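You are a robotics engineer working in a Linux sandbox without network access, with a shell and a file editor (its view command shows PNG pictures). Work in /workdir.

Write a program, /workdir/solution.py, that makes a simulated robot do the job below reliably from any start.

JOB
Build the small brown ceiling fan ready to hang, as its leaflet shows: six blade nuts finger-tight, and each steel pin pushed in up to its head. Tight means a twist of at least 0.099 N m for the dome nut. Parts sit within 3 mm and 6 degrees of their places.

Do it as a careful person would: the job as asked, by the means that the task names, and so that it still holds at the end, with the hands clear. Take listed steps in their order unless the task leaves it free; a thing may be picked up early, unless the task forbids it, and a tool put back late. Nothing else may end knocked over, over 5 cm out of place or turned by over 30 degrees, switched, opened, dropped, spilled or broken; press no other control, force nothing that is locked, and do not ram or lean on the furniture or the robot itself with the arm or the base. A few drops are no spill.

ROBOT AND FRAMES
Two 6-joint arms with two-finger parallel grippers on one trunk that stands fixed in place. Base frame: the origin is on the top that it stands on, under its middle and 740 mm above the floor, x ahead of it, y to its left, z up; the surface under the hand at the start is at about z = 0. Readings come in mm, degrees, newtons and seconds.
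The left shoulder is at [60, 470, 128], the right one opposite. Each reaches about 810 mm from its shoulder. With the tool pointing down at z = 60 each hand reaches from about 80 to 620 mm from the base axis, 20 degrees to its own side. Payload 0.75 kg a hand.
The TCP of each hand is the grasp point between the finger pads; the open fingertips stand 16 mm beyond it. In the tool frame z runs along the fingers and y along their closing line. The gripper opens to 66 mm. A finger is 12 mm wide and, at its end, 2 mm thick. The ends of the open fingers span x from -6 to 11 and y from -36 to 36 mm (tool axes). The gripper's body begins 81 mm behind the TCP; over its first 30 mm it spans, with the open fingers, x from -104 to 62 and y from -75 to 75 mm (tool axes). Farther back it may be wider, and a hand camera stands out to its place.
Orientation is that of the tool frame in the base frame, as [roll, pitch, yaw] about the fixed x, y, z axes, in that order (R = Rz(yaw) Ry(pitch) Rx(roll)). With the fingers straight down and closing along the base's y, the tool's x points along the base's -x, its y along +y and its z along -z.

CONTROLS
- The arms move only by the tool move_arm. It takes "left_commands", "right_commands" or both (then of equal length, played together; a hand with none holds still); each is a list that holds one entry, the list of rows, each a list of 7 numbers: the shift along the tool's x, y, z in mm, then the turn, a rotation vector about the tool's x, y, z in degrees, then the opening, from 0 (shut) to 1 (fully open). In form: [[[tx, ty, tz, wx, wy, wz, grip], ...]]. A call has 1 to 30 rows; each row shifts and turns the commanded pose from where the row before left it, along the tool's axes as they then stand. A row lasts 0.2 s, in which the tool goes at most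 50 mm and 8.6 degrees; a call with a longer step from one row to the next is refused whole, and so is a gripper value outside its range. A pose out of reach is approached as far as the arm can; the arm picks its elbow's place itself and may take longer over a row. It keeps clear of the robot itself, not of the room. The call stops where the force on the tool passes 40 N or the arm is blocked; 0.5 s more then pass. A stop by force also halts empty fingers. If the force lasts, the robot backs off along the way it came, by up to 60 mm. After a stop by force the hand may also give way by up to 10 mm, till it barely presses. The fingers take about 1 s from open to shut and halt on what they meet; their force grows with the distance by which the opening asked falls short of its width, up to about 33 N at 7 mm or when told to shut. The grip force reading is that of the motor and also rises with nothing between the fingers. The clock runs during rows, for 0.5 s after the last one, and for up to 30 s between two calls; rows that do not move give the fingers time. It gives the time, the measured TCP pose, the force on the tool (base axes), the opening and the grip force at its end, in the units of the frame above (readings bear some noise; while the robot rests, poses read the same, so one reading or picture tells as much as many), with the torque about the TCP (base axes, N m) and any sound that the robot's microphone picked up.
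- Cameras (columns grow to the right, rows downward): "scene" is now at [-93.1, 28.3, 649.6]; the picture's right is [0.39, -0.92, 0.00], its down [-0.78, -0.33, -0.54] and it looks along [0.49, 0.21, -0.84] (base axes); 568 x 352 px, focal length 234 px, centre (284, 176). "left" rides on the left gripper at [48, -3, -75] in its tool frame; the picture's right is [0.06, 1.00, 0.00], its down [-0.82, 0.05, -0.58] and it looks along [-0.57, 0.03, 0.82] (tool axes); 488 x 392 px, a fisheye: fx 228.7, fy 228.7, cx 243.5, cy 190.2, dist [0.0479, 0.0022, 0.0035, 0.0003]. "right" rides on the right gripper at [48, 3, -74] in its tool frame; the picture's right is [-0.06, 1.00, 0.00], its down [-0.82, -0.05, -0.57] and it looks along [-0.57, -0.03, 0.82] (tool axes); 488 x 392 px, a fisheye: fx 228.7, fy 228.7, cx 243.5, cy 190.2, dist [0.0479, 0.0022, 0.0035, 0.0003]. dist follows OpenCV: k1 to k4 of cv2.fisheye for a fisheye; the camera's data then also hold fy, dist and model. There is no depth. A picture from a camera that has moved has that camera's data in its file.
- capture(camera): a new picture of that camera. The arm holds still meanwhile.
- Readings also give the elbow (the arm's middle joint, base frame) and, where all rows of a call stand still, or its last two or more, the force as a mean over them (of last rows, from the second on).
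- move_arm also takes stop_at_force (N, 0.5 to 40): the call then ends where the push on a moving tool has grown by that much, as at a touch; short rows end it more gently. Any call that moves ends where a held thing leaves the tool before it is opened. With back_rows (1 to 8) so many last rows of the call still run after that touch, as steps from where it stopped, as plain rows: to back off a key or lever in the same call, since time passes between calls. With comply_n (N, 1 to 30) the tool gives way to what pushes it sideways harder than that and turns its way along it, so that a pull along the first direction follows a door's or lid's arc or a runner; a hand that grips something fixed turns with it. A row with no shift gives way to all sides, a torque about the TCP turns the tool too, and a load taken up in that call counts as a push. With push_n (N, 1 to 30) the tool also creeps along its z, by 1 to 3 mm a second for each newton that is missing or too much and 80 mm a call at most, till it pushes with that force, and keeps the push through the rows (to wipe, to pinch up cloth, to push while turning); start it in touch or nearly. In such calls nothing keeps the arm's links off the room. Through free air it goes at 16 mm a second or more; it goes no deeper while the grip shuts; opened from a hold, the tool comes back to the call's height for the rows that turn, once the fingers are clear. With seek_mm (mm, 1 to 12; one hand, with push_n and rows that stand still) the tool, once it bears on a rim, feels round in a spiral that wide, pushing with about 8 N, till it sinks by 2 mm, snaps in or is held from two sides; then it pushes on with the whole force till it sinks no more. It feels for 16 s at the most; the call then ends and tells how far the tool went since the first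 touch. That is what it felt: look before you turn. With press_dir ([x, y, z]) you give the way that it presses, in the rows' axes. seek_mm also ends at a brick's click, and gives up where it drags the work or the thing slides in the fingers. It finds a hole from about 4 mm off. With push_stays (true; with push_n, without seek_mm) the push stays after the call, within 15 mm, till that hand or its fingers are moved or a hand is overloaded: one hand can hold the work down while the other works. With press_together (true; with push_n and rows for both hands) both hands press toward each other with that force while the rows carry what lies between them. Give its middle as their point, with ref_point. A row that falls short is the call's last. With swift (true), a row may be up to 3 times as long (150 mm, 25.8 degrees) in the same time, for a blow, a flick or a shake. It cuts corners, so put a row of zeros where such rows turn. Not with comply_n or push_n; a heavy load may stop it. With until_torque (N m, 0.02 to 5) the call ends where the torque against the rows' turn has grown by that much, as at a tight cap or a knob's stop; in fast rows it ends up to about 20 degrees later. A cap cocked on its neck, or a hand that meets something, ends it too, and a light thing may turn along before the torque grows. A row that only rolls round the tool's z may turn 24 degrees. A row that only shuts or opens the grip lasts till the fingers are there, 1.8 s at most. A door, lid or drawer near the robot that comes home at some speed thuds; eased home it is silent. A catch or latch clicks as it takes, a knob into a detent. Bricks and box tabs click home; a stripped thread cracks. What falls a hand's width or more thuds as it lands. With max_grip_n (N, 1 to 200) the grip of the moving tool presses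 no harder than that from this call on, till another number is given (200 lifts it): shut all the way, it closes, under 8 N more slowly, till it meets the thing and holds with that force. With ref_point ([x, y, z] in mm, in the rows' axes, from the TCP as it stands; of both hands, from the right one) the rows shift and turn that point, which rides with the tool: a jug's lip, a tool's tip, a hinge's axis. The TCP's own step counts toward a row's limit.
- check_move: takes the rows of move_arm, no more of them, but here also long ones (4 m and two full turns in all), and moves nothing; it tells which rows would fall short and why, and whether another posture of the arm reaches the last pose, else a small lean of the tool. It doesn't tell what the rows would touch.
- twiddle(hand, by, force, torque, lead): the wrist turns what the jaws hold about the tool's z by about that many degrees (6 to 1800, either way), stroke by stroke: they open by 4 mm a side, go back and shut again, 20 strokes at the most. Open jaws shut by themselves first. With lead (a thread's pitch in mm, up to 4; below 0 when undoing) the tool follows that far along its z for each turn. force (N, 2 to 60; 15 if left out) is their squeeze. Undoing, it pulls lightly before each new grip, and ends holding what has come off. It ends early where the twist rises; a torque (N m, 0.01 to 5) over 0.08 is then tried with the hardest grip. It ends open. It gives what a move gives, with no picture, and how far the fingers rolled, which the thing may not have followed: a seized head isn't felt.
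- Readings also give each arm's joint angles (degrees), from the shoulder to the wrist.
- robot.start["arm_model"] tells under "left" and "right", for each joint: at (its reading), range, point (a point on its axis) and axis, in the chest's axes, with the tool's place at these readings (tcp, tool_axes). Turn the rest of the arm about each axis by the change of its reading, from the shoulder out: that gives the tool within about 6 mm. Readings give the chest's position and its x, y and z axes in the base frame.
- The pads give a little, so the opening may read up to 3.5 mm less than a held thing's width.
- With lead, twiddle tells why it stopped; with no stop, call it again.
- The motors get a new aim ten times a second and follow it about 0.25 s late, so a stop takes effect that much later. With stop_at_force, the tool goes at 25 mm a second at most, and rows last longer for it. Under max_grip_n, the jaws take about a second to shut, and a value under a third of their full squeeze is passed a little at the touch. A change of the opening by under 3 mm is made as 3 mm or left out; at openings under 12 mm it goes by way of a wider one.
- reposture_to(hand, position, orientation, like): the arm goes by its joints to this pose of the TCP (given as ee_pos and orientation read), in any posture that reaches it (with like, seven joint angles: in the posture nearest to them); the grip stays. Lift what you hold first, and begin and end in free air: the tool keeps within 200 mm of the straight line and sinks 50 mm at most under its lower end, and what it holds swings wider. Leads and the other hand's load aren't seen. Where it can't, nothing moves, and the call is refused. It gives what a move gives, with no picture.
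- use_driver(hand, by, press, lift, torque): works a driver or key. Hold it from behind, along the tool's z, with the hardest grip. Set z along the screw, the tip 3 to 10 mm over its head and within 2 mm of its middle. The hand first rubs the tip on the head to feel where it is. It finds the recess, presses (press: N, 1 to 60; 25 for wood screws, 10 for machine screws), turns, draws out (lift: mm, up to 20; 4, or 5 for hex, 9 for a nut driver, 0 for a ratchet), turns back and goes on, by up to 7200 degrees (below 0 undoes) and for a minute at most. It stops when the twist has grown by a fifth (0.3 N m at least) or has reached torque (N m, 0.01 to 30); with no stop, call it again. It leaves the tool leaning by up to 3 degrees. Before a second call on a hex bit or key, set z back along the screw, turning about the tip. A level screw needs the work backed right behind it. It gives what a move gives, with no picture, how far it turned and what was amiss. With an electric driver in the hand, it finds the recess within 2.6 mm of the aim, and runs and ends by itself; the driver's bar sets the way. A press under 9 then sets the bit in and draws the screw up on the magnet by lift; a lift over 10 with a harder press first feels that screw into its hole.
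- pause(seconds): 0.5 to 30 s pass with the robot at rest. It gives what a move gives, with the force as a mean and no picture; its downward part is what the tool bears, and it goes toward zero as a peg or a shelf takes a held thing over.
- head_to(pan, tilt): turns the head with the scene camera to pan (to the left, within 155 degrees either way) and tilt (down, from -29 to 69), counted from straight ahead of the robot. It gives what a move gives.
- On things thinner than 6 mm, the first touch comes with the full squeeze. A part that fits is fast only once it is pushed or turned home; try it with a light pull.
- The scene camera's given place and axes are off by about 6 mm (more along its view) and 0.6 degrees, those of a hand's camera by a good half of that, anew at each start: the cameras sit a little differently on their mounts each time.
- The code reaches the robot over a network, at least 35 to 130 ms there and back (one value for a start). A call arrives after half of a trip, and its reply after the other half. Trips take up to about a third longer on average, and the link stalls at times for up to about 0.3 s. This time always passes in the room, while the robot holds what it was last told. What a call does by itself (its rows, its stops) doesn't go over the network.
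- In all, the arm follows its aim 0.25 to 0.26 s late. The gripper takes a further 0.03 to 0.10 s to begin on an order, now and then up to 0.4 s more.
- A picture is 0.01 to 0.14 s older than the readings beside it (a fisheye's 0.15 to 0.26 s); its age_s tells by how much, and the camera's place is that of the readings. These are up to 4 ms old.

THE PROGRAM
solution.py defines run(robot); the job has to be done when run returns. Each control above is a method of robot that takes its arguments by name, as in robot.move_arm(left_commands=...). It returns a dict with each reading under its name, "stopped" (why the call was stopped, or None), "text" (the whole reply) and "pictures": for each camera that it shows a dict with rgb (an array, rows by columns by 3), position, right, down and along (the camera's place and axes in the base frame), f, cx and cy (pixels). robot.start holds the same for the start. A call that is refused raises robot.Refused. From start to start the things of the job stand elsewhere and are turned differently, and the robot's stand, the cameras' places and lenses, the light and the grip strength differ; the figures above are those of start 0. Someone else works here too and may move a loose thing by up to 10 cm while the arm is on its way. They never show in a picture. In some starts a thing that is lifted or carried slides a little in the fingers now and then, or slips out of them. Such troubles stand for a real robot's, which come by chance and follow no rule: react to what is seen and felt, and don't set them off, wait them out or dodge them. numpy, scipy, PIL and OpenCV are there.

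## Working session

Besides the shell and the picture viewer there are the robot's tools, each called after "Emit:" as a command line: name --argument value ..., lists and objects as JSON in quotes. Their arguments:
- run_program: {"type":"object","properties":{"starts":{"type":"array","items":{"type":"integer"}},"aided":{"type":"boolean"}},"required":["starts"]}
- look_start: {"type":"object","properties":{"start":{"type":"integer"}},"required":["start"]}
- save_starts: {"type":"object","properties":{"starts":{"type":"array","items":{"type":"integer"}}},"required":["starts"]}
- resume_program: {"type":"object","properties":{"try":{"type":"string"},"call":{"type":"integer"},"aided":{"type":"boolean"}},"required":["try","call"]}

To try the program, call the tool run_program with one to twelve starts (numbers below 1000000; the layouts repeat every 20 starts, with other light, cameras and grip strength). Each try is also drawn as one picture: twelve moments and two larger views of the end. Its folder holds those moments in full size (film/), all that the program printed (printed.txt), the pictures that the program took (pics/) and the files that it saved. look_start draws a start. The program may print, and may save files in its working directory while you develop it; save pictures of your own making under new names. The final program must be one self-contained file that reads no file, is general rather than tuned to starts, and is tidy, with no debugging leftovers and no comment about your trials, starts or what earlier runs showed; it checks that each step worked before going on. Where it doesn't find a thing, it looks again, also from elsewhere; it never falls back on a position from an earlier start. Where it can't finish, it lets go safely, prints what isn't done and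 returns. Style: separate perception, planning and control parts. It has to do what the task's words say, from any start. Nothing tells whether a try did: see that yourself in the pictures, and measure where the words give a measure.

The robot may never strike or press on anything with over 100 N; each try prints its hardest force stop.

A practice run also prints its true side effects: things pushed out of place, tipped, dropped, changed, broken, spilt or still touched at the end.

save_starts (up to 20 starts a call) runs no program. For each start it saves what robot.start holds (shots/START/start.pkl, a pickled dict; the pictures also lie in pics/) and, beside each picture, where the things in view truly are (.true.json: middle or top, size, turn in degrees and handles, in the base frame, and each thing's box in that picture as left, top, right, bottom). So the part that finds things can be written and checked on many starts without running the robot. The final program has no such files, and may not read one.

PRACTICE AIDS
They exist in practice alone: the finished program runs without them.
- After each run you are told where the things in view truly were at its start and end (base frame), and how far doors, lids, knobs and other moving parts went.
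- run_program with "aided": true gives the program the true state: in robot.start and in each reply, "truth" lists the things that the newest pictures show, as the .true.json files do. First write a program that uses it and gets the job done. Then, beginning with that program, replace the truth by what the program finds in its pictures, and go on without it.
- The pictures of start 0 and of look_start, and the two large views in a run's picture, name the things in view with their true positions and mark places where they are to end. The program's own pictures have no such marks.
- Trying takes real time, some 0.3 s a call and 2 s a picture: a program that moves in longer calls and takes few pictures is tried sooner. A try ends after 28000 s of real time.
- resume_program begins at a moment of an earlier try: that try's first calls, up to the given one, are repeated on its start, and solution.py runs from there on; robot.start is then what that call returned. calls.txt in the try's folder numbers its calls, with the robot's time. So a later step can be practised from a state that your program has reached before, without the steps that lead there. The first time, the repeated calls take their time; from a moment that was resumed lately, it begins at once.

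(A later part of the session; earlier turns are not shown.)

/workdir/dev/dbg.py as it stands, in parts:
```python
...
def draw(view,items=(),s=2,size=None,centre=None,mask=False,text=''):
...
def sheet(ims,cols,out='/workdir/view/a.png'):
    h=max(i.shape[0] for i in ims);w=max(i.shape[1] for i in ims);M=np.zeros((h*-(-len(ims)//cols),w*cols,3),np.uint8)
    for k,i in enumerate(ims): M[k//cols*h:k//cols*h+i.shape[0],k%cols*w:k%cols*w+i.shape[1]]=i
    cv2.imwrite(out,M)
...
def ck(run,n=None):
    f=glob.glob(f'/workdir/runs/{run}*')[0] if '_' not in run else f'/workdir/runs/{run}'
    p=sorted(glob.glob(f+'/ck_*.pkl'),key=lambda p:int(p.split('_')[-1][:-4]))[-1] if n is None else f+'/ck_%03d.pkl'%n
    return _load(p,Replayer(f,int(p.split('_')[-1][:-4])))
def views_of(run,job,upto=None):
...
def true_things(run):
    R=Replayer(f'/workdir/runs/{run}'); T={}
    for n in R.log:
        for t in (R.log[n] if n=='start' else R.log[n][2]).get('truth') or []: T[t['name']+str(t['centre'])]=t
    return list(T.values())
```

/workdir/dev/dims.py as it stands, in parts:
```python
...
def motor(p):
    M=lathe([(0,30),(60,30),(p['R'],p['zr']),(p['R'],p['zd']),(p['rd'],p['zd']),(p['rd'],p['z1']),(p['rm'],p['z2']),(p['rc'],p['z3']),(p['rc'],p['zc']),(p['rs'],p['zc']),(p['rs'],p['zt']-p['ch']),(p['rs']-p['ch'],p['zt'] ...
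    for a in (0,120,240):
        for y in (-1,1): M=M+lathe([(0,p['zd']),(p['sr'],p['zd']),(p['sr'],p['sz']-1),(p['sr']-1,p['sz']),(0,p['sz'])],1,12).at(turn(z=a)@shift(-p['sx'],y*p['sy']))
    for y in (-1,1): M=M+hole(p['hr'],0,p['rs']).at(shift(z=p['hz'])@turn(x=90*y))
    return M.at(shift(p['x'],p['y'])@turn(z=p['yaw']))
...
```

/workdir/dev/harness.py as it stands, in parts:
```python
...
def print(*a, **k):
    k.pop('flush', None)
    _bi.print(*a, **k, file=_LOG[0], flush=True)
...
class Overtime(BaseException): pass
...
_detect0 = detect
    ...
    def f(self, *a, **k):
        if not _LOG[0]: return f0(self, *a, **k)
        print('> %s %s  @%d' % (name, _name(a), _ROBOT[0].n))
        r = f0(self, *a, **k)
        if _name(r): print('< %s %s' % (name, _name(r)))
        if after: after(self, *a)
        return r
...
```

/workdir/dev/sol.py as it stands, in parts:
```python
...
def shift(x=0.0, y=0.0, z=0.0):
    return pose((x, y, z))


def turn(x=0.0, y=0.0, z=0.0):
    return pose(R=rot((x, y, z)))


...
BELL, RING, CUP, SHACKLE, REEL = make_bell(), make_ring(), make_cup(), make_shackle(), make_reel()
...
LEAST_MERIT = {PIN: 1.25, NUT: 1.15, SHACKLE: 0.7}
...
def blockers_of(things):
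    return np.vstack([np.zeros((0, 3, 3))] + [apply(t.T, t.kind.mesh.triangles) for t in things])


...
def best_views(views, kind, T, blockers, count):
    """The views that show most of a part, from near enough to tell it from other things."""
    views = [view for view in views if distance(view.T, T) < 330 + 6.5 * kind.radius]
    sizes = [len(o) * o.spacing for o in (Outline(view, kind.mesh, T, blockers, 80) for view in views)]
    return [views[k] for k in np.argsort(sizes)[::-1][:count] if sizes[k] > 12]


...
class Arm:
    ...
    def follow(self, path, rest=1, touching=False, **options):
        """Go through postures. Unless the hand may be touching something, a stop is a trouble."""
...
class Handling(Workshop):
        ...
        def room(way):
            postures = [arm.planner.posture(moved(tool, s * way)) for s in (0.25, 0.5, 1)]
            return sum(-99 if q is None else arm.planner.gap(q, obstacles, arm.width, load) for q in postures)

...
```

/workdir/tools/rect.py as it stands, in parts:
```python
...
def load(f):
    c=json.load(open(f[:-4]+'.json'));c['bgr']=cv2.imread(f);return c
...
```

```bash
cd /workdir; python - <<'E'
import pickle,numpy as np
np.set_printoptions(precision=2,suppress=True,linewidth=200)
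for run,a,b in (('029_start28',268,273),('029_start28',334,349),('029_start20',61,68)):
    F=pickle.load(open(f'runs/{run}/follow.pkl','rb')); L=pickle.load(open(f'runs/{run}/log.pkl','rb'))
    for side,n,q0,due,q,aim,bias,touch,sure,h in F:
        if a<=n<=b: r=L[n][2]; print(run[-2:],n,side[0],'step',due-q0,'short',due-q,'aim-q',aim-q,'F',r[side+'_wrist_force'],r[side+'_ee_pos'], q.round())
E
cat src/d_chain.py | sed -n '/^class Calibration/,$p'
```

```text
28 269 l step [ 0.77 -0.75  1.03 -0.14 -0.85  3.98] short [ 0.06  0.41  0.44 -0.15  0.36  0.89] aim-q [ 0.2  -1.2   0.43 -0.29  0.16  1.07] F [3.2, -5.6, -0.6] [266.6, 125.3, 105.7] [ -59.   11.  100.   -0.   67. -147.]
28 270 l step [0.   1.06 0.   0.   0.88 0.74] short [-0.17  0.16  0.15 -0.07  0.38 -0.52] aim-q [-0.15 -0.01 -0.15 -0.06  0.7   0.36] F [-1.3, 3.3, -0.7] [267.1, 127.2, 100.1] [ -59.   11.  100.   -0.   67. -146.]
28 271 l step [ 0.    0.    0.42 -0.43  0.   -0.18] short [-0.17 -0.02  0.4  -0.34 -0.02  0.02] aim-q [-0.15 -0.84  0.52 -0.48  0.18  0.3 ] F [1.4, -1.9, -1.1] [267.8, 127.8, 99.9] [ -59.   11.  100.   -0.   67. -146.]
28 273 l step [ 0.03 -2.49 -5.13 -0.03  8.12  0.23] short [-0.2   0.36  0.57  0.06  0.1   0.44] aim-q [-0.23 -1.17 -0.31  0.1   0.31  0.62] F [-0.7, -0.1, -2.6] [270.4, 126.1, 150.4] [ -58.    9.   94.   -0.   75. -147.]
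28 334 l step [-81.46  75.44 -62.9   28.77 -20.89 -83.61] short [ 0.1  -0.66  1.46 -0.18 -0.12 -0.1 ] aim-q [-0.05 -1.03  0.66  0.31 -0.32 -0.31] F [0.0, -2.2, 1.1] [276.7, -114.5, 63.2] [-79.  60.  29.  29.  84. -80.]
28 336 l step [ 1.08  0.88  2.29  0.05 -2.83 -0.25] short [-0.08  0.91 -3.15 -0.01  1.01  0.5 ] aim-q [ 0.09  0.13 -1.77  0.21  0.76  0.25] F [1.7, -3.9, 1.3] [286.9, -106.6, 34.1] [-77.  60.  34.  29.  80. -81.]
28 337 l step [ 0.78  2.5  -3.23  0.03 -0.73  0.51] short [-0.01  0.39  0.1   0.   -0.    0.19] aim-q [ 0.14  0.33 -2.31  0.23  0.59  0.3 ] F [-1.7, 6.5, 0.3] [297.0, -113.2, 30.6] [-77.  62.  31.  29.  79. -81.]
28 338 l step [ 0.    0.    0.83  0.   -0.48  0.  ] short [ 0.01 -0.06  0.7  -0.02 -0.36  0.02] aim-q [ 0.02 -0.96 -0.82  0.24  0.24  0.01] F [2.5, -6.5, 0.6] [296.9, -113.1, 29.2] [-77.  62.  31.  29.  79. -81.]
28 339 l step [ 0.    0.    0.57  0.   -0.28  0.  ] short [-0.01  0.08 -1.03  0.05  0.22  0.2 ] aim-q [-0.01 -0.81 -2.09  0.31  0.7   0.19] F [-1.6, 4.6, -1.8] [295.9, -109.7, 21.0] [-77.  62.  32.  29.  79. -81.]
28 341 l step [-1.05 -1.92 -4.81 -0.43  6.5   2.41] short [ 0.03  0.81 -0.71 -0.01  0.3   0.36] aim-q [-0.11 -1.53 -1.61  0.08  0.48  0.54] F [-0.9, 2.5, -2.6] [284.1, -109.6, 69.3] [-78.  59.  29.  29.  84. -79.]
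28 342 l step [-0.82  0.08  1.41  0.26 -0.97 -1.25] short [ 0.09  0.01 -1.97  0.01  1.14  0.44] aim-q [-0.05 -1.42 -2.03  0.39  0.9   0.26] F [2.8, -12.2, -1.2] [274.6, -110.2, 50.7] [-79.  59.  32.  29.  82. -81.]
28 344 l step [ 1.14  1.46 -1.12  0.19 -1.43  0.18] short [-0.19  0.03  1.23 -0.   -0.66 -0.27] aim-q [-0.02 -0.32 -1.18  0.38  0.09  0.03] F [0.2, -2.6, 1.8] [290.1, -112.8, 49.3] [-77.  61.  30.  29.  81. -81.]
28 345 l step [ 0.68  1.65  1.09  0.03 -2.38 -0.25] short [ 0.03 -0.73  0.66 -0.06 -0.63 -0.13] aim-q [ 0.15 -1.07  0.18  0.13 -0.28 -0.18] F [-1.7, 10.8, 0.2] [296.7, -111.0, 22.0] [-77.  63.  30.  29.  80. -81.]
28 346 l step [ 0.    0.   -0.72  0.    0.28  0.  ] short [-0.01 -0.04  0.31 -0.04 -0.05 -0.14] aim-q [-0.02 -1.89 -0.61  0.19  0.36 -0.05] F [2.9, -11.3, -1.1] [297.5, -113.0, 27.4] [-77.  63.  29.  29.  80. -81.]
28 347 l step [ 0.    0.    0.25  0.    0.   -0.16] short [-0.02  0.03 -0.94  0.1   0.28  0.02] aim-q [-0.03 -1.82 -0.89  0.33  0.46 -0.07] F [3.4, -12.8, -1.2] [296.7, -110.2, 20.9] [-77.  63.  30.  29.  80. -81.]
28 349 l step [-1.08 -1.49 -5.55 -0.39  6.63  2.47] short [-0.    0.79 -0.09 -0.08 -0.24  0.13] aim-q [-0.14 -1.58 -0.99  0.   -0.06  0.31] F [-0.5, 2.9, -1.8] [285.5, -109.9, 72.5] [-78.  60.  25.  29.  86. -78.]
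20 61 r step [ 13.98  18.38   0.1   55.29 -33.08  21.81] short [ 0.04  0.01 -1.23 -0.57  0.04  0.77] aim-q [ 0.15 -0.25 -1.09 -0.07 -0.25  0.89] F [-2.0, -2.3, 1.8] [415.3, 41.7, 44.8] [ 43.  45.  69.  57.  50. -89.]
20 63 r step [ 1.92  3.1  -4.31 -0.56 -1.98  2.67] short [ 0.05 -0.14 -1.08  0.    0.25  0.05] aim-q [ 0.19 -0.4  -1.25 -0.08 -0.02  0.72] F [-4.7, -6.1, 1.4] [412.7, 60.2, 29.1] [ 45.  48.  66.  57.  48. -86.]
20 64 r step [ 1.27  2.7  -4.13 -0.23 -0.53  1.14] short [ 0.02  0.17 -0.68 -0.09  0.39 -0.19] aim-q [ 0.17 -0.14 -1.78 -0.18  0.19  0.5 ] F [-5.0, -4.4, 2.2] [411.6, 75.9, 23.0] [ 46.  51.  63.  56.  47. -85.]
20 65 r step [ 0.    0.    0.    0.91 -0.21 -1.04] short [-0.   -0.02  0.28  0.36  0.15 -0.38] aim-q [ 0.01 -1.24 -0.83  0.58  0.04 -0.11] F [1.1, 0.2, -0.8] [413.4, 77.9, 25.8] [ 46.  51.  62.  57.  47. -86.]
20 66 r step [ 0.    0.    0.   -0.22  0.45  0.  ] short [-0.    0.04  0.01  0.44 -0.24 -0.55] aim-q [ 0.01 -1.19 -1.1   0.45  0.07 -0.19] F [-2.7, -2.7, -0.4] [411.4, 76.5, 24.9] [ 46.  51.  62.  56.  47. -85.]
20 67 r step [ 0.    0.    0.    0.28 -0.21 -0.3 ] short [ 0.   -0.04  0.48 -0.12  0.29 -0.04] aim-q [ 0.02 -1.27 -0.63  0.19  0.12  0.14] F [1.0, 0.5, -1.1] [414.3, 78.9, 28.4] [ 46.  51.  62.  57.  47. -86.]
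class Calibration:
    """Where a hand truly is for given joint readings.

    The unknowns are an offset for each joint, the error of the camera's mount, the place and heading of a landmark
    on the table that the camera has seen from several sides, and the tilt of the arm's foot. The base moves the
    whole arm, by that tilt and so that it agrees with the other arm about the landmark.
    """

    SIGMAS = np.r_[1, 1, 1, 3, 3, 3, MOUNT_ERROR, 15, 15, 10, 0.4, 0.4]

    def __init__(self, chain, mount):
        self.chain, self.given_mount = chain, mount
        self.x, self.C = np.zeros(len(self.SIGMAS)), np.diag(self.SIGMAS ** 2)
        self.base, self.anchor, self.fingers, self.sightings = np.eye(4), np.eye(4), None, []

    def frames(self, q):
        return self.base @ np.array(self.chain.frames(q + self.x[:6]))

    def tool(self, q):
        return self.frames(q)[-1]

    def solve(self, T, near=None):
        true = self.chain.solve(inv(self.base) @ T, near)
        return None if true is None else true - self.x[:6]

    def mount(self, x=None):
        return nudged(self.given_mount, (self.x if x is None else x)[6:12])

    def landmark(self, x=None):
        x = self.x if x is None else x
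        return self.anchor @ shift(x[12], x[13]) @ hinge(2, x[14])

    def foot(self, x):
        under = self.chain.shoulder * (1, 1, 0)
        return pose(under) @ hinge(0, x[15]) @ hinge(1, x[16]) @ pose(-under)

    def predicted(self, q, x):
        """The landmark's pose in the camera's axes."""
        return inv(self.foot(x) @ self.chain.tool(q + x[:6]) @ self.mount(x)) @ self.landmark(x)

    def doubt(self, q):
        """Covariance of the landmark's pose as the camera should see it."""
        seen = self.predicted(q, self.x)
        J = np.array([difference(seen, self.predicted(q, self.x + step)) / 0.01
                      for step in 0.01 * np.eye(len(self.x))]).T
        return J @ self.C @ J.T + self.noise(seen)

    @staticmethod
    def noise(seen):
        return spread([0.3] * 3 + [0.1] * 3, np.eye(4), seen)

    @staticmethod
    def whitener(found, extra):
        return np.linalg.cholesky(np.linalg.inv(np.linalg.inv(found.information + 1e-4 * np.eye(6)) + extra)).T

    def see_fingers(self, found):
        self.fingers = found.T, self.whitener(found, spread([0.4] * 3 + [0.3] * 3))
        self.update()

    def see_landmark(self, q, camera, found):
        seen = inv(camera) @ found.T
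        self.sightings.append((q, seen, self.whitener(found, self.noise(seen))))
        self.update()

    def residuals(self, x):
        blocks = [W @ difference(seen, self.predicted(q, x)) for q, seen, W in self.sightings]
        if self.fingers:
            blocks.append(self.fingers[1] @ difference(self.fingers[0], inv(self.mount(x))))
        return np.array(blocks)

    def update(self):
        for k in range(4):
            r = self.residuals(self.x)
            w = np.repeat(1 / (1 + (r ** 2).sum(1) / 15), 6) ** (k / 3)
            J = np.array([(self.residuals(self.x + step) - r).ravel() / 0.01 for step in 0.01 * np.eye(len(self.x))]).T
            self.C = np.linalg.inv(J.T @ (w[:, None] * J) + np.diag(self.SIGMAS ** -2))
            self.x = self.x - self.C @ (J.T @ (w * r.ravel()) + self.x / self.SIGMAS ** 2)
        self.base = self.foot(self.x)
```

```bash
cd /workdir; python - <<'E'
import pickle,glob
for d in sorted(glob.glob('runs/02[679]_start*')):
    try: L=pickle.load(open(d+'/log.pkl','rb'))
    except Exception: continue
    for lo,hi in ((110,140),(275,300),(312,335)):
        out=[];last=None
        for n in sorted(k for k in L if k!='start'):
            T=L[n][2].get('truth') or []
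            for t in T:
                if 'pin' in t['name'] and lo<t['centre'][2]<hi and abs(t['centre'][0]-335)<8 and t['centre'][1]<158:
                    host=[h for h in T if h['name']==('shackle' if lo>200 else 'studded fan motor')]
                    v=t['centre'][1]-(host[0]['centre'][1] if host else 150)
                    if v!=last: out.append('%d:%+d'%(n,v))
                    last=v
            top=n
        if out: print(d[5:],lo,' '.join(out[-22:]),'end',top)
E
```

```text
026_start3 110 111:+0 168:+1 171:+0 322:+1 325:+0 352:+3 end 362
026_start3 275 264:+0 267:+1 303:+0 304:+1 311:+0 312:+1 322:+0 350:+1 352:+2 end 362
026_start3 312 352:+6 end 362
029_start21 110 231:+6 232:+0 end 742
029_start21 275 573:+2 574:+1 575:+2 578:+1 584:+2 593:+1 595:+2 613:+3 620:+2 625:+1 626:+2 630:+1 631:+2 640:+1 644:+2 656:+3 658:+2 685:+3 726:+2 727:+3 731:+2 732:+4 end 742
029_start23 110 171:+3 172:+0 end 525
029_start23 275 373:+6 374:+1 375:+0 407:+1 440:+0 473:-1 474:+0 484:-1 485:+0 486:-1 488:+0 489:+1 506:+0 507:-1 508:+0 518:+1 519:+2 521:+1 522:+2 end 525
029_start23 312 518:+6 519:+1 521:+0 end 525
029_start25 110 172:+3 173:+0 end 301
029_start27 110 368:+0 384:+1 385:+0 414:+1 416:+0 429:+1 430:+0 448:+1 449:+0 462:+1 463:+0 479:+1 480:+0 521:+1 522:+0 538:+1 539:+0 553:+1 554:+0 568:+1 570:+0 586:+1 end 588
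029_start27 275 398:+6 503:+9 end 588
029_start29 110 116:+5 117:+0 end 366
029_start29 275 304:+6 305:+0 330:+1 332:+0 end 366
```

```bash
cd /workdir; export OPENBLAS_NUM_THREADS=1; cat > dev/t_sh.py <<'E'
exec(open('/workdir/dev/dbg.py').read())
import builtins; print=builtins.print
LEAST_MERIT[SHACKLE]=0.3
runs=sys.argv[1:]
for run in runs:
    n=min(int(p.split('_')[-1][:-4]) for p in glob.glob(f'runs/{run}/ck_*.pkl'))
    job=ck(run,n); V=views_of(run,job,n); room=job.room
    known=[t for t in room.things if t.kind is not SHACKLE]
    t0=time.process_time(); F=_detect0(SHACKLE,V,known,3,fixtures=room.fixtures+room.boards)
    tr=[t for t in true_things(run) if 'shackle' in t['name']][0]; off=job.motor.T[:2,3]-(335,150)
    print(run,'true',np.array(tr['centre'][:2])+off,' '.join('(%d,%d)m%.2f s%.2f c%.2f n%d'%(*f.T[:2,3],f.merit,f.support,f.contrast,f.count) for f in F),'%.1fs'%(time.process_time()-t0))
    if len(runs)==1:
        T=shift(*(np.array(tr['centre'][:2])+off))@turn(z=tr['yaw']+90)
        B=best_views(V,SHACKLE,T,blockers_of(known),6)
        sheet([draw(v,[(SHACKLE.mesh,T)],4,90,T[:3,3]+(0,0,30)) for v in B]+[draw(v,[],4,90,T[:3,3]+(0,0,30)) for v in B],len(B))
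E
python dev/t_sh.py 029_start26; python dev/t_sh.py 029_start2{0,1,3,5,7,8,9}
```

```text
029_start26 true [408.7  428.47] (410,429)m0.98 s0.68 c0.20 n752 (461,-361)m0.70 s0.36 c0.20 n111 (170,459)m0.61 s0.27 c0.15 n385 4.1s
029_start20 true [388.02 402.58] (386,403)m1.08 s0.74 c0.29 n557 (479,-397)m0.72 s0.50 c0.00 n77 (377,480)m0.55 s0.40 c0.02 n501 4.8s
029_start21 true [395.09 426.8 ] (399,425)m0.90 s0.61 c0.13 n675 (125,371)m0.45 s0.30 c0.12 n482 (419,-312)m0.39 s0.23 c0.04 n239 4.1s
029_start23 true [385.29 416.27] (387,417)m0.80 s0.47 c0.21 n621 (448,-341)m0.66 s0.48 c0.03 n98 (377,-315)m0.57 s0.40 c0.11 n220 4.3s
029_start25 true [376.71 404.74] (373,404)m1.09 s0.70 c0.24 n744 (385,-313)m0.57 s0.46 c0.03 n219 (459,-348)m0.55 s0.38 c0.18 n112 4.0s
029_start27 true [363.69 397.75] (371,395)m0.92 s0.58 c0.25 n669 (451,-405)m0.56 s0.37 c0.06 n127 (177,452)m0.54 s0.25 c0.08 n471 5.7s
029_start28 true [365.31 405.1 ] (364,404)m0.98 s0.56 c0.33 n772 (443,-346)m0.60 s0.45 c0.07 n97 (574,125)m0.52 s0.20 c0.02 n621 4.6s
029_start29 true [452.61 288.98] (453,287)m1.12 s0.64 c0.36 n859 (449,-381)m0.83 s0.50 c0.14 n93 (442,-362)m0.67 s0.38 c0.19 n113 4.4s
```

View /workdir/view/a.png

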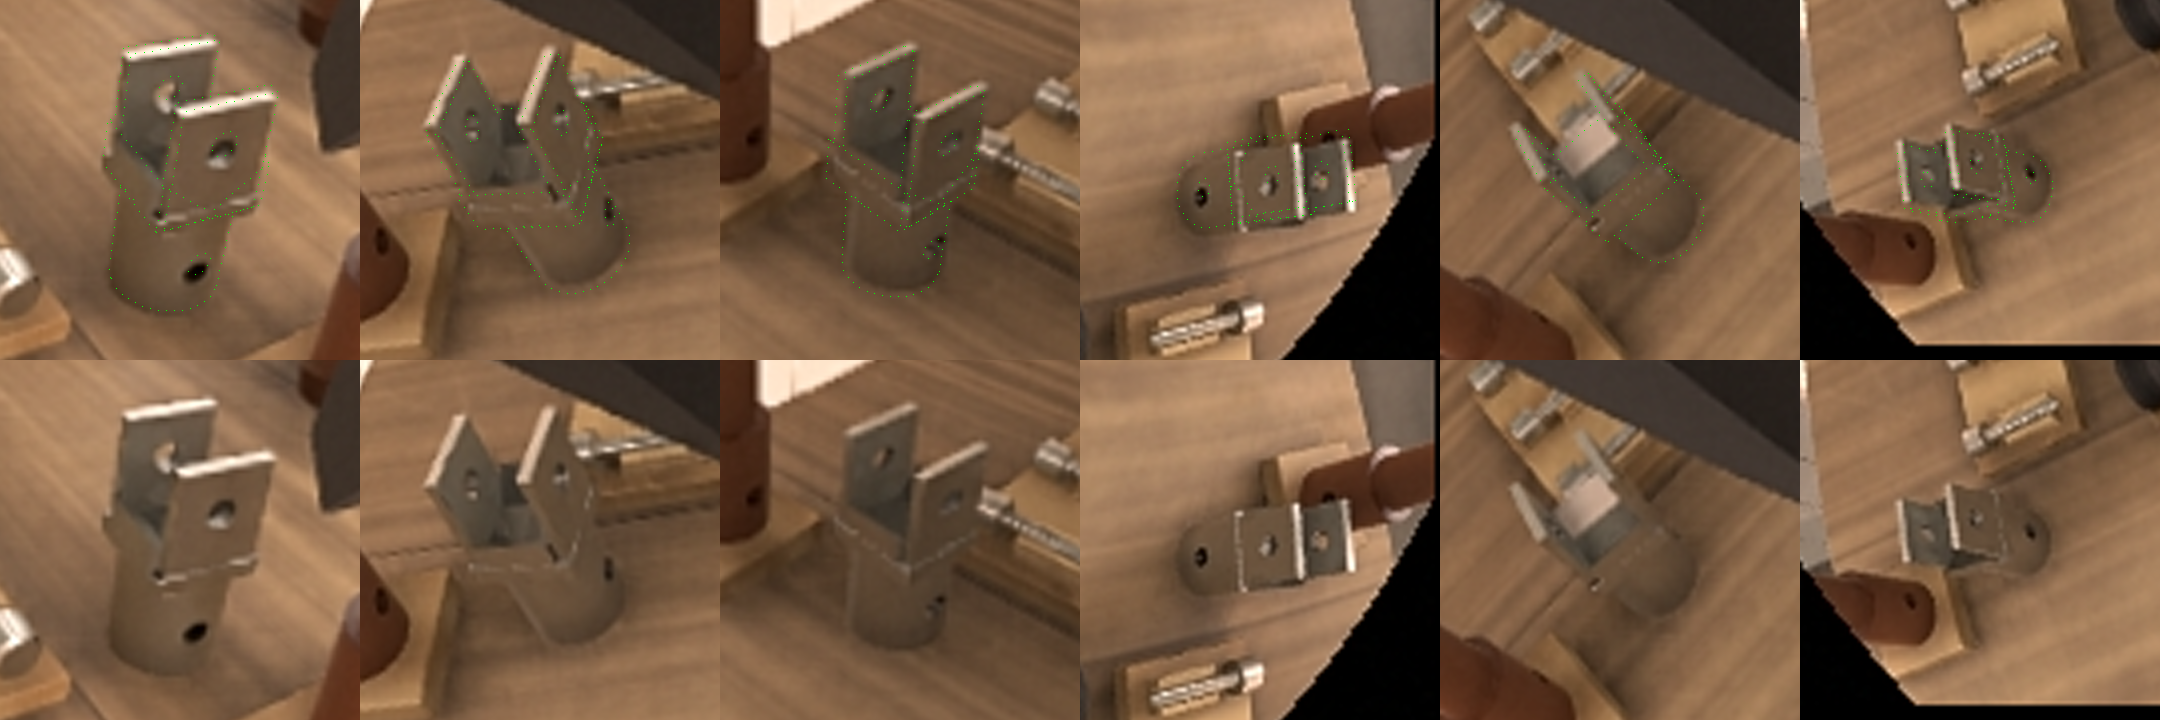

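```bash
cd /workdir && wc -l src/*.py && cat src/a_geometry.py src/b_parts.py
```

```text
   234 src/a_geometry.py
   167 src/b_parts.py
   328 src/c_vision.py
   189 src/d_chain.py
   182 src/e_scene.py
   176 src/f_planning.py
   222 src/g_grasps.py
   209 src/h_control.py
   157 src/i_survey.py
   284 src/j_handling.py
   456 src/k_job.py
  2604 total
import contextlib
import itertools
from functools import lru_cache

import cv2
import numpy as np
from scipy.spatial import ConvexHull
from scipy.spatial.distance import cdist
from scipy.spatial.transform import Rotation

# ======================================================================================
# Geometry: poses are 4 x 4 matrices, lengths are in mm and angles in degrees
# ======================================================================================

EX, EY, EZ = np.eye(3)


def unit(v):
    v = np.asarray(v, float)
    return v / np.maximum(np.linalg.norm(v, axis=-1, keepdims=True), 1e-12)


def rot(vector):
    return Rotation.from_rotvec(np.array(vector, float), degrees=True).as_matrix()


def rotvec(R):
    return Rotation.from_matrix(R).as_rotvec(degrees=True)


def pose(p=(0, 0, 0), R=None):
    T = np.eye(4)
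    T[:3, 3] = p
    if R is not None:
        T[:3, :3] = R
    return T


def shift(x=0.0, y=0.0, z=0.0):
    return pose((x, y, z))


def turn(x=0.0, y=0.0, z=0.0):
    return pose(R=rot((x, y, z)))


def inv(T):
    return pose(-T[:3, :3].T @ T[:3, 3], T[:3, :3].T)


def apply(T, points):
    return np.asarray(points, float) @ T[:3, :3].T + T[:3, 3]


def moved(T, vector):
    """T shifted along the outer frame's axes."""
    return pose(vector) @ T


def nudged(T, step):
    """T shifted and turned along its own axes by a six-vector."""
    return T @ pose(step[:3], rot(step[3:]))


def difference(A, B):
    """The six-vector that nudges A to B."""
    D = inv(A) @ B
    return np.r_[D[:3, 3], rotvec(D[:3, :3])]


def distance(A, B):
    return float(np.linalg.norm(A[:3, 3] - B[:3, 3]))


def angle_between(a, b):
    return float(np.degrees(np.arccos(np.clip(unit(a) @ unit(b), -1, 1))))


def heading(v):
    return float(np.degrees(np.arctan2(v[1], v[0])))


def wrap(angle, period=360.0):
    return (angle + period / 2) % period - period / 2


def swing(a, b):
    """The smallest rotation that takes direction a to direction b."""
    return rot(unit(np.cross(a, b)) * angle_between(a, b))


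def blend(A, B, s):
    R = A[:3, :3] @ rot(s * rotvec(A[:3, :3].T @ B[:3, :3]))
    return pose((1 - s) * A[:3, 3] + s * B[:3, 3], R)


def carried(T):
    """The matrix that rewrites a six-vector from the axes of T into the outer ones."""
    R = T[:3, :3]
    return np.block([[R, np.radians(np.cross(T[:3, 3], R.T).T)], [0 * R, R]])


def spread(sigmas, frame=None, thing=None):
    """Covariance of the pose of a thing that may shift and turn along the axes of a frame."""
    A = np.eye(6) if frame is None else carried(inv(thing) @ frame)
    return A @ np.diag(np.square(sigmas)) @ A.T


def tilt_of(T):
    return angle_between(T[:3, 2], EZ)


def ramp(x, low, high):
    return np.clip((x - low) / (high - low), 0, 1)


def pointing(yaw=0.0, lean=0.0):
    """Tool attitude: fingers down, then leaning forward along the heading yaw."""
    return rot(yaw * EZ) @ rot(-lean * EY) @ np.diag([-1.0, 1.0, -1.0])


class Mesh:
    """A shape as triangles (to hide things) and edges (to be sought in pictures).

    An edge is a row of: two ends, the normals of its two faces, its kind and its paint.
    """

    SMOOTH, CREASE, MARK = 0, 1, 2

    def __init__(self, triangles=None, edges=None):
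        self.triangles = np.zeros((0, 3, 3)) if triangles is None else triangles
        self.edges = np.zeros((0, 14)) if edges is None else edges

    def __add__(self, other):
        return Mesh(np.vstack([self.triangles, other.triangles]), np.vstack([self.edges, other.edges]))

    def at(self, T):
        e = self.edges
        R = T[:3, :3]
        edges = np.c_[apply(T, e[:, :3]), apply(T, e[:, 3:6]), e[:, 6:9] @ R.T, e[:, 9:12] @ R.T, e[:, 12:]]
        return Mesh(apply(T, self.triangles), edges)

    def plain(self):
        """The same shape, only hiding things."""
        return Mesh(self.triangles)

    def keep(self, test):
        """The same shape with only those edges whose middles pass the test."""
        return Mesh(self.triangles, self.edges[test((self.edges[:, :3] + self.edges[:, 3:6]) / 2)])

    @staticmethod
    def solid(points, faces, paint):
        triangles = points[faces]
        normals = unit(np.cross(triangles[:, 1] - triangles[:, 0], triangles[:, 2] - triangles[:, 0]))
        sides = {}
        for k, face in enumerate(faces):
            for i in range(3):
                sides.setdefault(tuple(sorted((face[i], face[i - 1]))), []).append(k)
        index = np.array([[*ends, *pair] for ends, pair in sides.items() if len(pair) == 2])
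        a, b, m, n = points[index[:, 0]], points[index[:, 1]], normals[index[:, 2]], normals[index[:, 3]]
        bend = (m * n).sum(1)
        edges = np.c_[a, b, m, n, bend < 0.8, np.full(len(a), paint)]
        return Mesh(triangles, edges[(bend < 0.9999) & (np.linalg.norm(a - b, axis=1) > 0.05)])


def lathe(profile, paint, sides=32):
    """A turned shape; its (radius, height) profile runs outward, up and inward again."""
    r, z = np.array(profile, float).T
    a = np.arange(sides) * 2 * np.pi / sides
    r = np.maximum(r, 0.01)[:, None] * (1 + (np.pi / sides) ** 2 / 3 * (sides > 8))
    points = np.stack([r * np.cos(a), r * np.sin(a), z[:, None] + 0 * a], -1).reshape(-1, 3)
    faces = []
    for i in range(len(z) - 1):
        upper = 0 if i == len(z) - 2 and tuple(profile[0]) == tuple(profile[-1]) else i + 1
        for j in range(sides):
            k = (j + 1) % sides
            faces += [(i * sides + j, i * sides + k, upper * sides + k),
                      (i * sides + j, upper * sides + k, upper * sides + j)]
    return Mesh.solid(points, np.array(faces), paint)


def hull(points, paint):
    points = np.array(points, float)
    found = ConvexHull(points)
    faces = found.simplices.copy()
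    t = points[faces]
    inward = (np.cross(t[:, 1] - t[:, 0], t[:, 2] - t[:, 0]) * found.equations[:, :3]).sum(1) < 0
    faces[inward] = faces[inward, ::-1]
    return Mesh.solid(points, faces, paint)


def box(xs, ys, zs, paint):
    return hull([(x, y, z) for x in xs for y in ys for z in zs], paint)


def mark(points, normals, paint):
    """The border of a hole or a stripe on a surface; it runs anticlockwise round its paint."""
    a = np.array(points, float)
    n = np.broadcast_to(np.array(normals, float), a.shape)
    b = np.roll(a, -1, 0)
    return Mesh(edges=np.c_[a, b, n, unit(np.cross(b - a, n)), np.tile([Mesh.MARK, paint], (len(a), 1))])


def hole(radius, paint, barrel=None):
    """A round hole facing +z: in a plane, or across a barrel of that radius whose axis is y."""
    a = np.arange(20) * np.pi / 10
    x, y = radius * np.cos(a), radius * np.sin(a)
    if barrel is None:
        return mark(np.c_[x, y, 0 * a], EZ, paint)
    z = np.sqrt(barrel ** 2 - x ** 2)
    return mark(np.c_[x, y, z], np.c_[x, 0 * a, z] / barrel, paint)


def thinned(points, spacing):
    """One of the points from each cell of a grid."""
    return points[np.unique(np.round(points / spacing), axis=0, return_index=True)[1]]


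class Lump:
    """A convex body: the planes of its faces, and points strewn over them."""

    def __init__(self, points, spacing=7.0):
        found = ConvexHull(points)
        bounds = np.vstack([np.c_[np.eye(3), -points.max(0)], np.c_[-np.eye(3), points.min(0)]])
        self.planes = np.unique(np.vstack([found.equations, bounds]).round(4), axis=0)
        self.corners = points[found.vertices]
        self.middle = (points.min(0) + points.max(0)) / 2
        self.radius = np.linalg.norm(points - self.middle, axis=1).max()
        strewn = []
        for corners in points[found.simplices]:
            n = int(np.linalg.norm(corners - np.roll(corners, 1, 0), axis=1).max() / spacing * 1.5) + 1
            i, j = np.triu_indices(n + 1)
            strewn.append(np.c_[i, j - i, n - j] @ corners / n)
        self.skin = np.vstack([self.corners, thinned(np.vstack(strewn), spacing)])


# ======================================================================================
# The parts of the kit and the shape of the hand
# ======================================================================================

BROWN, STEEL, BRASS, BLACK, CREAM, SHADE = range(6)

DECK, STUD_TOP, STUD_RADIUS, STUD_SIDE = 72.0, 88.5, 68.48, 22.25
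COLLAR, SPINDLE_TOP = 110.0, 138.0
PLATE, ROD_LENGTH, PIN_LENGTH = 6.4, 190.0, 38.0
ROD_HOLES, SHACKLE_HOLES = (15.0, 177.0), (15.0, 50.0)
SPINDLE_BORES, ROD_BORES = [(COLLAR + ROD_HOLES[0], 7.5)], list(zip(ROD_HOLES, (14, 10)))
FINGERTIP, FULL_OPENING = 16.0, 66.0


def drum(*levels, sides=16):
    """Corners of a convex turned lump, from (radius, height) pairs."""
    a = np.arange(sides) * 2 * np.pi / sides
    return np.vstack([np.c_[r * np.cos(a), r * np.sin(a), z + 0 * a] for r, z in levels])


def brick(xs, ys, zs):
    return np.array([(x, y, z) for x in xs for y in ys for z in zs], float)


def mirrored(points):
    return np.array([(x, side * y, z) for x, y, z in points for side in (-1, 1)], float)


def cross_hole(height, barrel, paint=SHADE):
    return sum((hole(3.2, paint, barrel).at(shift(z=height) @ turn(x=a)) for a in (90, -90)), Mesh())


class Kind:
    """A kind of part: its looks, the convex lumps that it fills, its symmetry about z and how clearly it shows."""

    def __init__(self, name, paint, mesh, lumps, core, period=0, clarity=1.0):
        self.name, self.paint, self.mesh, self.period, self.clarity = name, paint, mesh, period, clarity
        self.lumps = [Lump(points) for points in lumps]
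        self.core = np.array(core, float)
        self.skin = np.vstack([lump.skin for lump in self.lumps])
        self.middle = (self.skin.min(0) + self.skin.max(0)) / 2
        self.radius = np.linalg.norm(self.skin - self.middle, axis=1).max()


def stud_pairs():
    """Seats of the blades in the motor's frame."""
    return [turn(z=a) @ shift(STUD_RADIUS, 0, DECK) for a in (180, 300, 60)]


def make_motor():
    mesh = lathe([(0, 30), (66, 30), (70, 58), (88, 64), (88, DECK), (50, DECK), (50, 86), (30, 95), (12, 98),
                  (12, COLLAR), (0, COLLAR)], BROWN, 48).keep(lambda p: p[:, 2] > 62)
    mesh += lathe([(0, COLLAR), (7.5, COLLAR), (7.5, SPINDLE_TOP - 1.7), (5.8, SPINDLE_TOP), (0, SPINDLE_TOP)],
                  STEEL, 24) + cross_hole(COLLAR + ROD_HOLES[0], 7.5)
    lumps = [drum((74.5, 0), (74.5, 62), sides=32), drum((88.3, 62), (88.3, DECK), sides=32),
             drum((50, DECK), (50, 86), (30, 95), (12, 98)), drum((12, 98), (12, COLLAR)),
             drum((7.5, COLLAR), (7.5, SPINDLE_TOP))]
    height = STUD_TOP - DECK
    stud = lathe([(0, 0), (3.75, 0), (3.75, height - 1), (2.75, height), (0, height)], STEEL, 12)
    for seat in stud_pairs():
        for y in (-STUD_SIDE, STUD_SIDE):
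            mesh += stud.at(seat @ shift(y=y))
            lumps.append(apply(seat @ shift(y=y), drum((3.75, 0), (3.75, height), sides=8)))
    return Kind("motor", BROWN, mesh, lumps, drum((80, DECK), (55, 74), (25, 90), sides=9), 120)


def make_blade():
    plate = brick((-11.8, 14), (-33, 33), (0, PLATE))
    neck = mirrored([(12, 10.5, 0), (12, 10.5, 5), (25.5, 10.5, 16.5), (59, 10.5, 16.5), (104, 10.5, 6.6),
                     (104, 10.5, 0)])
    rim = [(60, 30), (70, 36), (209, 40), (225, 34), (232, 12)]
    vane = mirrored([(x, y, z) for x, y in rim for z in (0, 1)] + [(62, 10, 5.5), (228, 10, 5.5)])
    mesh = hull(plate, BROWN) + hull(neck, BROWN) + hull(vane, BROWN)
    for side in (-1, 1):
        mesh += hole(4.1, SHADE).at(shift(0, side * STUD_SIDE, PLATE))
        mesh += mark([(x, 6 * side + y, 5.5) for x, y in ((125, -1.35), (212, -1.35), (212, 1.35), (125, 1.35))],
                     EZ, BRASS)
    core = mirrored([(0, 12, 4), (0, 29, 4), (25, 4, 9), (45, 4, 9)] + [(x, 26, 2) for x in range(75, 226, 30)])
    return Kind("blade", BROWN, mesh, [plate, neck, vane], core, 360)


def make_nut():
    dome = [(6.25 * np.cos(a), 8.75 + 6.25 * np.sin(a)) for a in np.linspace(0, np.pi / 2, 7)]
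    mesh = lathe([(0, 0), (7.5, 0), (7.5, 8.7), (0, 8.7)], BRASS, 6) + lathe([(0, 8.7)] + dome, BRASS, 16)
    return Kind("nut", BRASS, mesh, [drum((7.5, 0), (7.5, 8.7), (3.5, 15), sides=8)],
                drum((3, 5), (2, 10), sides=3), 60)


def make_rod():
    mesh = lathe([(0, 0), (14, 0), (14, 36), (10, 36), (10, ROD_LENGTH - 1.5), (8.5, ROD_LENGTH), (0, ROD_LENGTH)],
                 BROWN) + cross_hole(ROD_HOLES[0], 14) + cross_hole(ROD_HOLES[1], 10, STEEL)
    return Kind("rod", BROWN, mesh, [drum((14, 0), (14, 36)), drum((10, 36), (10, ROD_LENGTH))],
                [(0, 0, z) for z in range(10, 190, 17)], 180)


def make_pin():
    """The pin's origin is under its head, and z runs to its point."""
    mesh = lathe([(0, -9.5), (5.4, -9.5), (6.25, -8.65), (6.25, 0), (3, 0), (3, 34.7), (0.8, PIN_LENGTH),
                  (0, PIN_LENGTH)], STEEL, 16)
    lumps = [drum((6.25, -9.5), (6.25, 0), sides=8), drum((3, 0), (3, PIN_LENGTH), sides=6)]
    return Kind("pin", STEEL, mesh, lumps, [(0, 0, z) for z in (-7, -5, -3, 5, 13, 21, 29)])


def make_bell():
    mesh = lathe([(42, 0), (45, 0), (33, 43), (17, 52), (17, 66), (11, 66), (11, 49), (31, 41), (42, 0)], BROWN)
    return Kind("bell canopy", BROWN, mesh, [drum((45, 0), (33, 43), (17, 52)), drum((17, 52), (17, 66))],
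                drum((36, 14), (29, 40), (15, 58), sides=6))


def make_ring():
    mesh = lathe([(11, 0), (18, 0), (18, 12), (11, 12), (11, 0)], CREAM).plain()
    face = mark(drum((18.05, 0), sides=32), EZ, CREAM) + mark(drum((11.03, 0), sides=32)[::-1], EZ, CREAM)
    mesh += face.at(shift(z=12)) + face.at(turn(x=180))
    return Kind("trim ring", CREAM, mesh, [drum((18, 0), (18, 12))], drum((14.5, 10), sides=8))


def make_cup():
    mesh = lathe([(11, 0), (17, 0), (17, 12), (44, 38.6), (44, 54), (41, 54), (41, 39), (14.6, 13.6), (11, 13.6),
                  (11, 0)], BROWN)
    return Kind("cup canopy", BROWN, mesh, [drum((17, 0), (17, 12)), drum((17, 12), (44, 38.6), (44, 54))],
                drum((38, 48), (24, 26), sides=8))


def make_shackle():
    mesh = lathe([(0, 0), (14, 0), (14, 29.5), (0, 29.5)], STEEL) + cross_hole(SHACKLE_HOLES[0], 14)
    for side in (-1, 1):
        mesh += box((-12, 12), (10.5 * side, 14 * side), (29, 61), STEEL)
        slope = hull(mirrored([(side * x, 14, z) for x, z in ((0, 29), (14, 29), (14, 42), (0, 31))]), STEEL)
        mesh += slope.keep(lambda p: abs(p[:, 0]) > 1)
        for y in (-14, 10.5):
            mesh += hole(3.2, SHADE).at(shift(0, side * y, SHACKLE_HOLES[1]) @ turn(x=90 * side))
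    lumps = [drum((14, 0), (14, 29)), brick((-14, 14), (-14, 14), (29, 42)), brick((-12, 12), (-14, 14), (42, 61))]
    return Kind("shackle", STEEL, mesh, lumps, drum((7, 34), (9, 46), (11, 58), sides=4), 180, 0.7)


def make_reel():
    half = [(4.3, 9.5), (13, 9.5), (15, 8.2), (15, 6), (11, 2.2)]
    profile = [(r, -z) for r, z in half] + half[::-1] + [(4.3, -9.5)]
    return Kind("reel", BLACK, lathe(profile, BLACK, 24), [drum((15, -9.5), (15, 9.5))],
                drum((8, -4), (8, 4), sides=4))


MOTOR, BLADE, NUT, ROD, PIN = make_motor(), make_blade(), make_nut(), make_rod(), make_pin()
BELL, RING, CUP, SHACKLE, REEL = make_bell(), make_ring(), make_cup(), make_shackle(), make_reel()

KIT = {BLADE: 3, ROD: 1, BELL: 1, CUP: 1, RING: 1, REEL: 1, PIN: 3, NUT: 6, SHACKLE: 1}

# The ways in which each part may rest: its pose over the table, the turn that repeats it, and the lumps of its holder
RESTS = {kind: [(np.eye(4), kind.period, [])] for kind in (MOTOR, BLADE, BELL, CUP, RING, SHACKLE, NUT)}
RESTS[ROD] = [(shift(z=10), 180, [Lump(brick((-23, 23), (-23, 23), (0, 10))), Lump(drum((7, 10), (7, 38)))])]
RESTS[PIN] = [(shift(z=14.3) @ turn(x=90), 360, [Lump(brick((-22, 22), (-40, 11), (0, 8)))])]
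RESTS[REEL] = [(shift(z=23) @ turn(x=90), 180, [Lump(brick((-19, 19), (-16, 16), (0, 13)))]), (shift(z=9.5), 0, [])]

# A finger's sections along the tool's z: z, x from and to, y from and to (beyond half the opening)
FINGER = np.array([(16, -1, 9.8, 0, 2), (0, -6.6, 12.5, 1.4, 9), (-38, -20, 20, 5, 27), (-53, -26, 29, 6.5, 35),
                   (-62, -24, 26, 2, 40), (-79, -20, 20, 0, 42)], float)
FINGER_EDGES = np.array([(9.6, -0.15, 15.8), (-0.8, -0.15, 16), (-26, 6.7, -54.9), (18.3, 6.1, -38.2),
                         (21, 28.9, -45.2)])
HAND_BODY = [brick((-18, 18), (-76, 76), (-103, -79)), brick((18, 62), (-23, 23), (-100, -78)),
             brick((-106, -18), (-23, 23), (-138, -98)), drum((38, -103), (38, -200), sides=10)]


def finger_corners(width, side):
    return np.array([(x, side * (y + width / 2), z) for z, x0, x1, y0, y1 in FINGER
                     for x, y in ((x0, y0), (x1, y0), (x1, y1), (x0, y1))]).reshape(-1, 4, 3)
```

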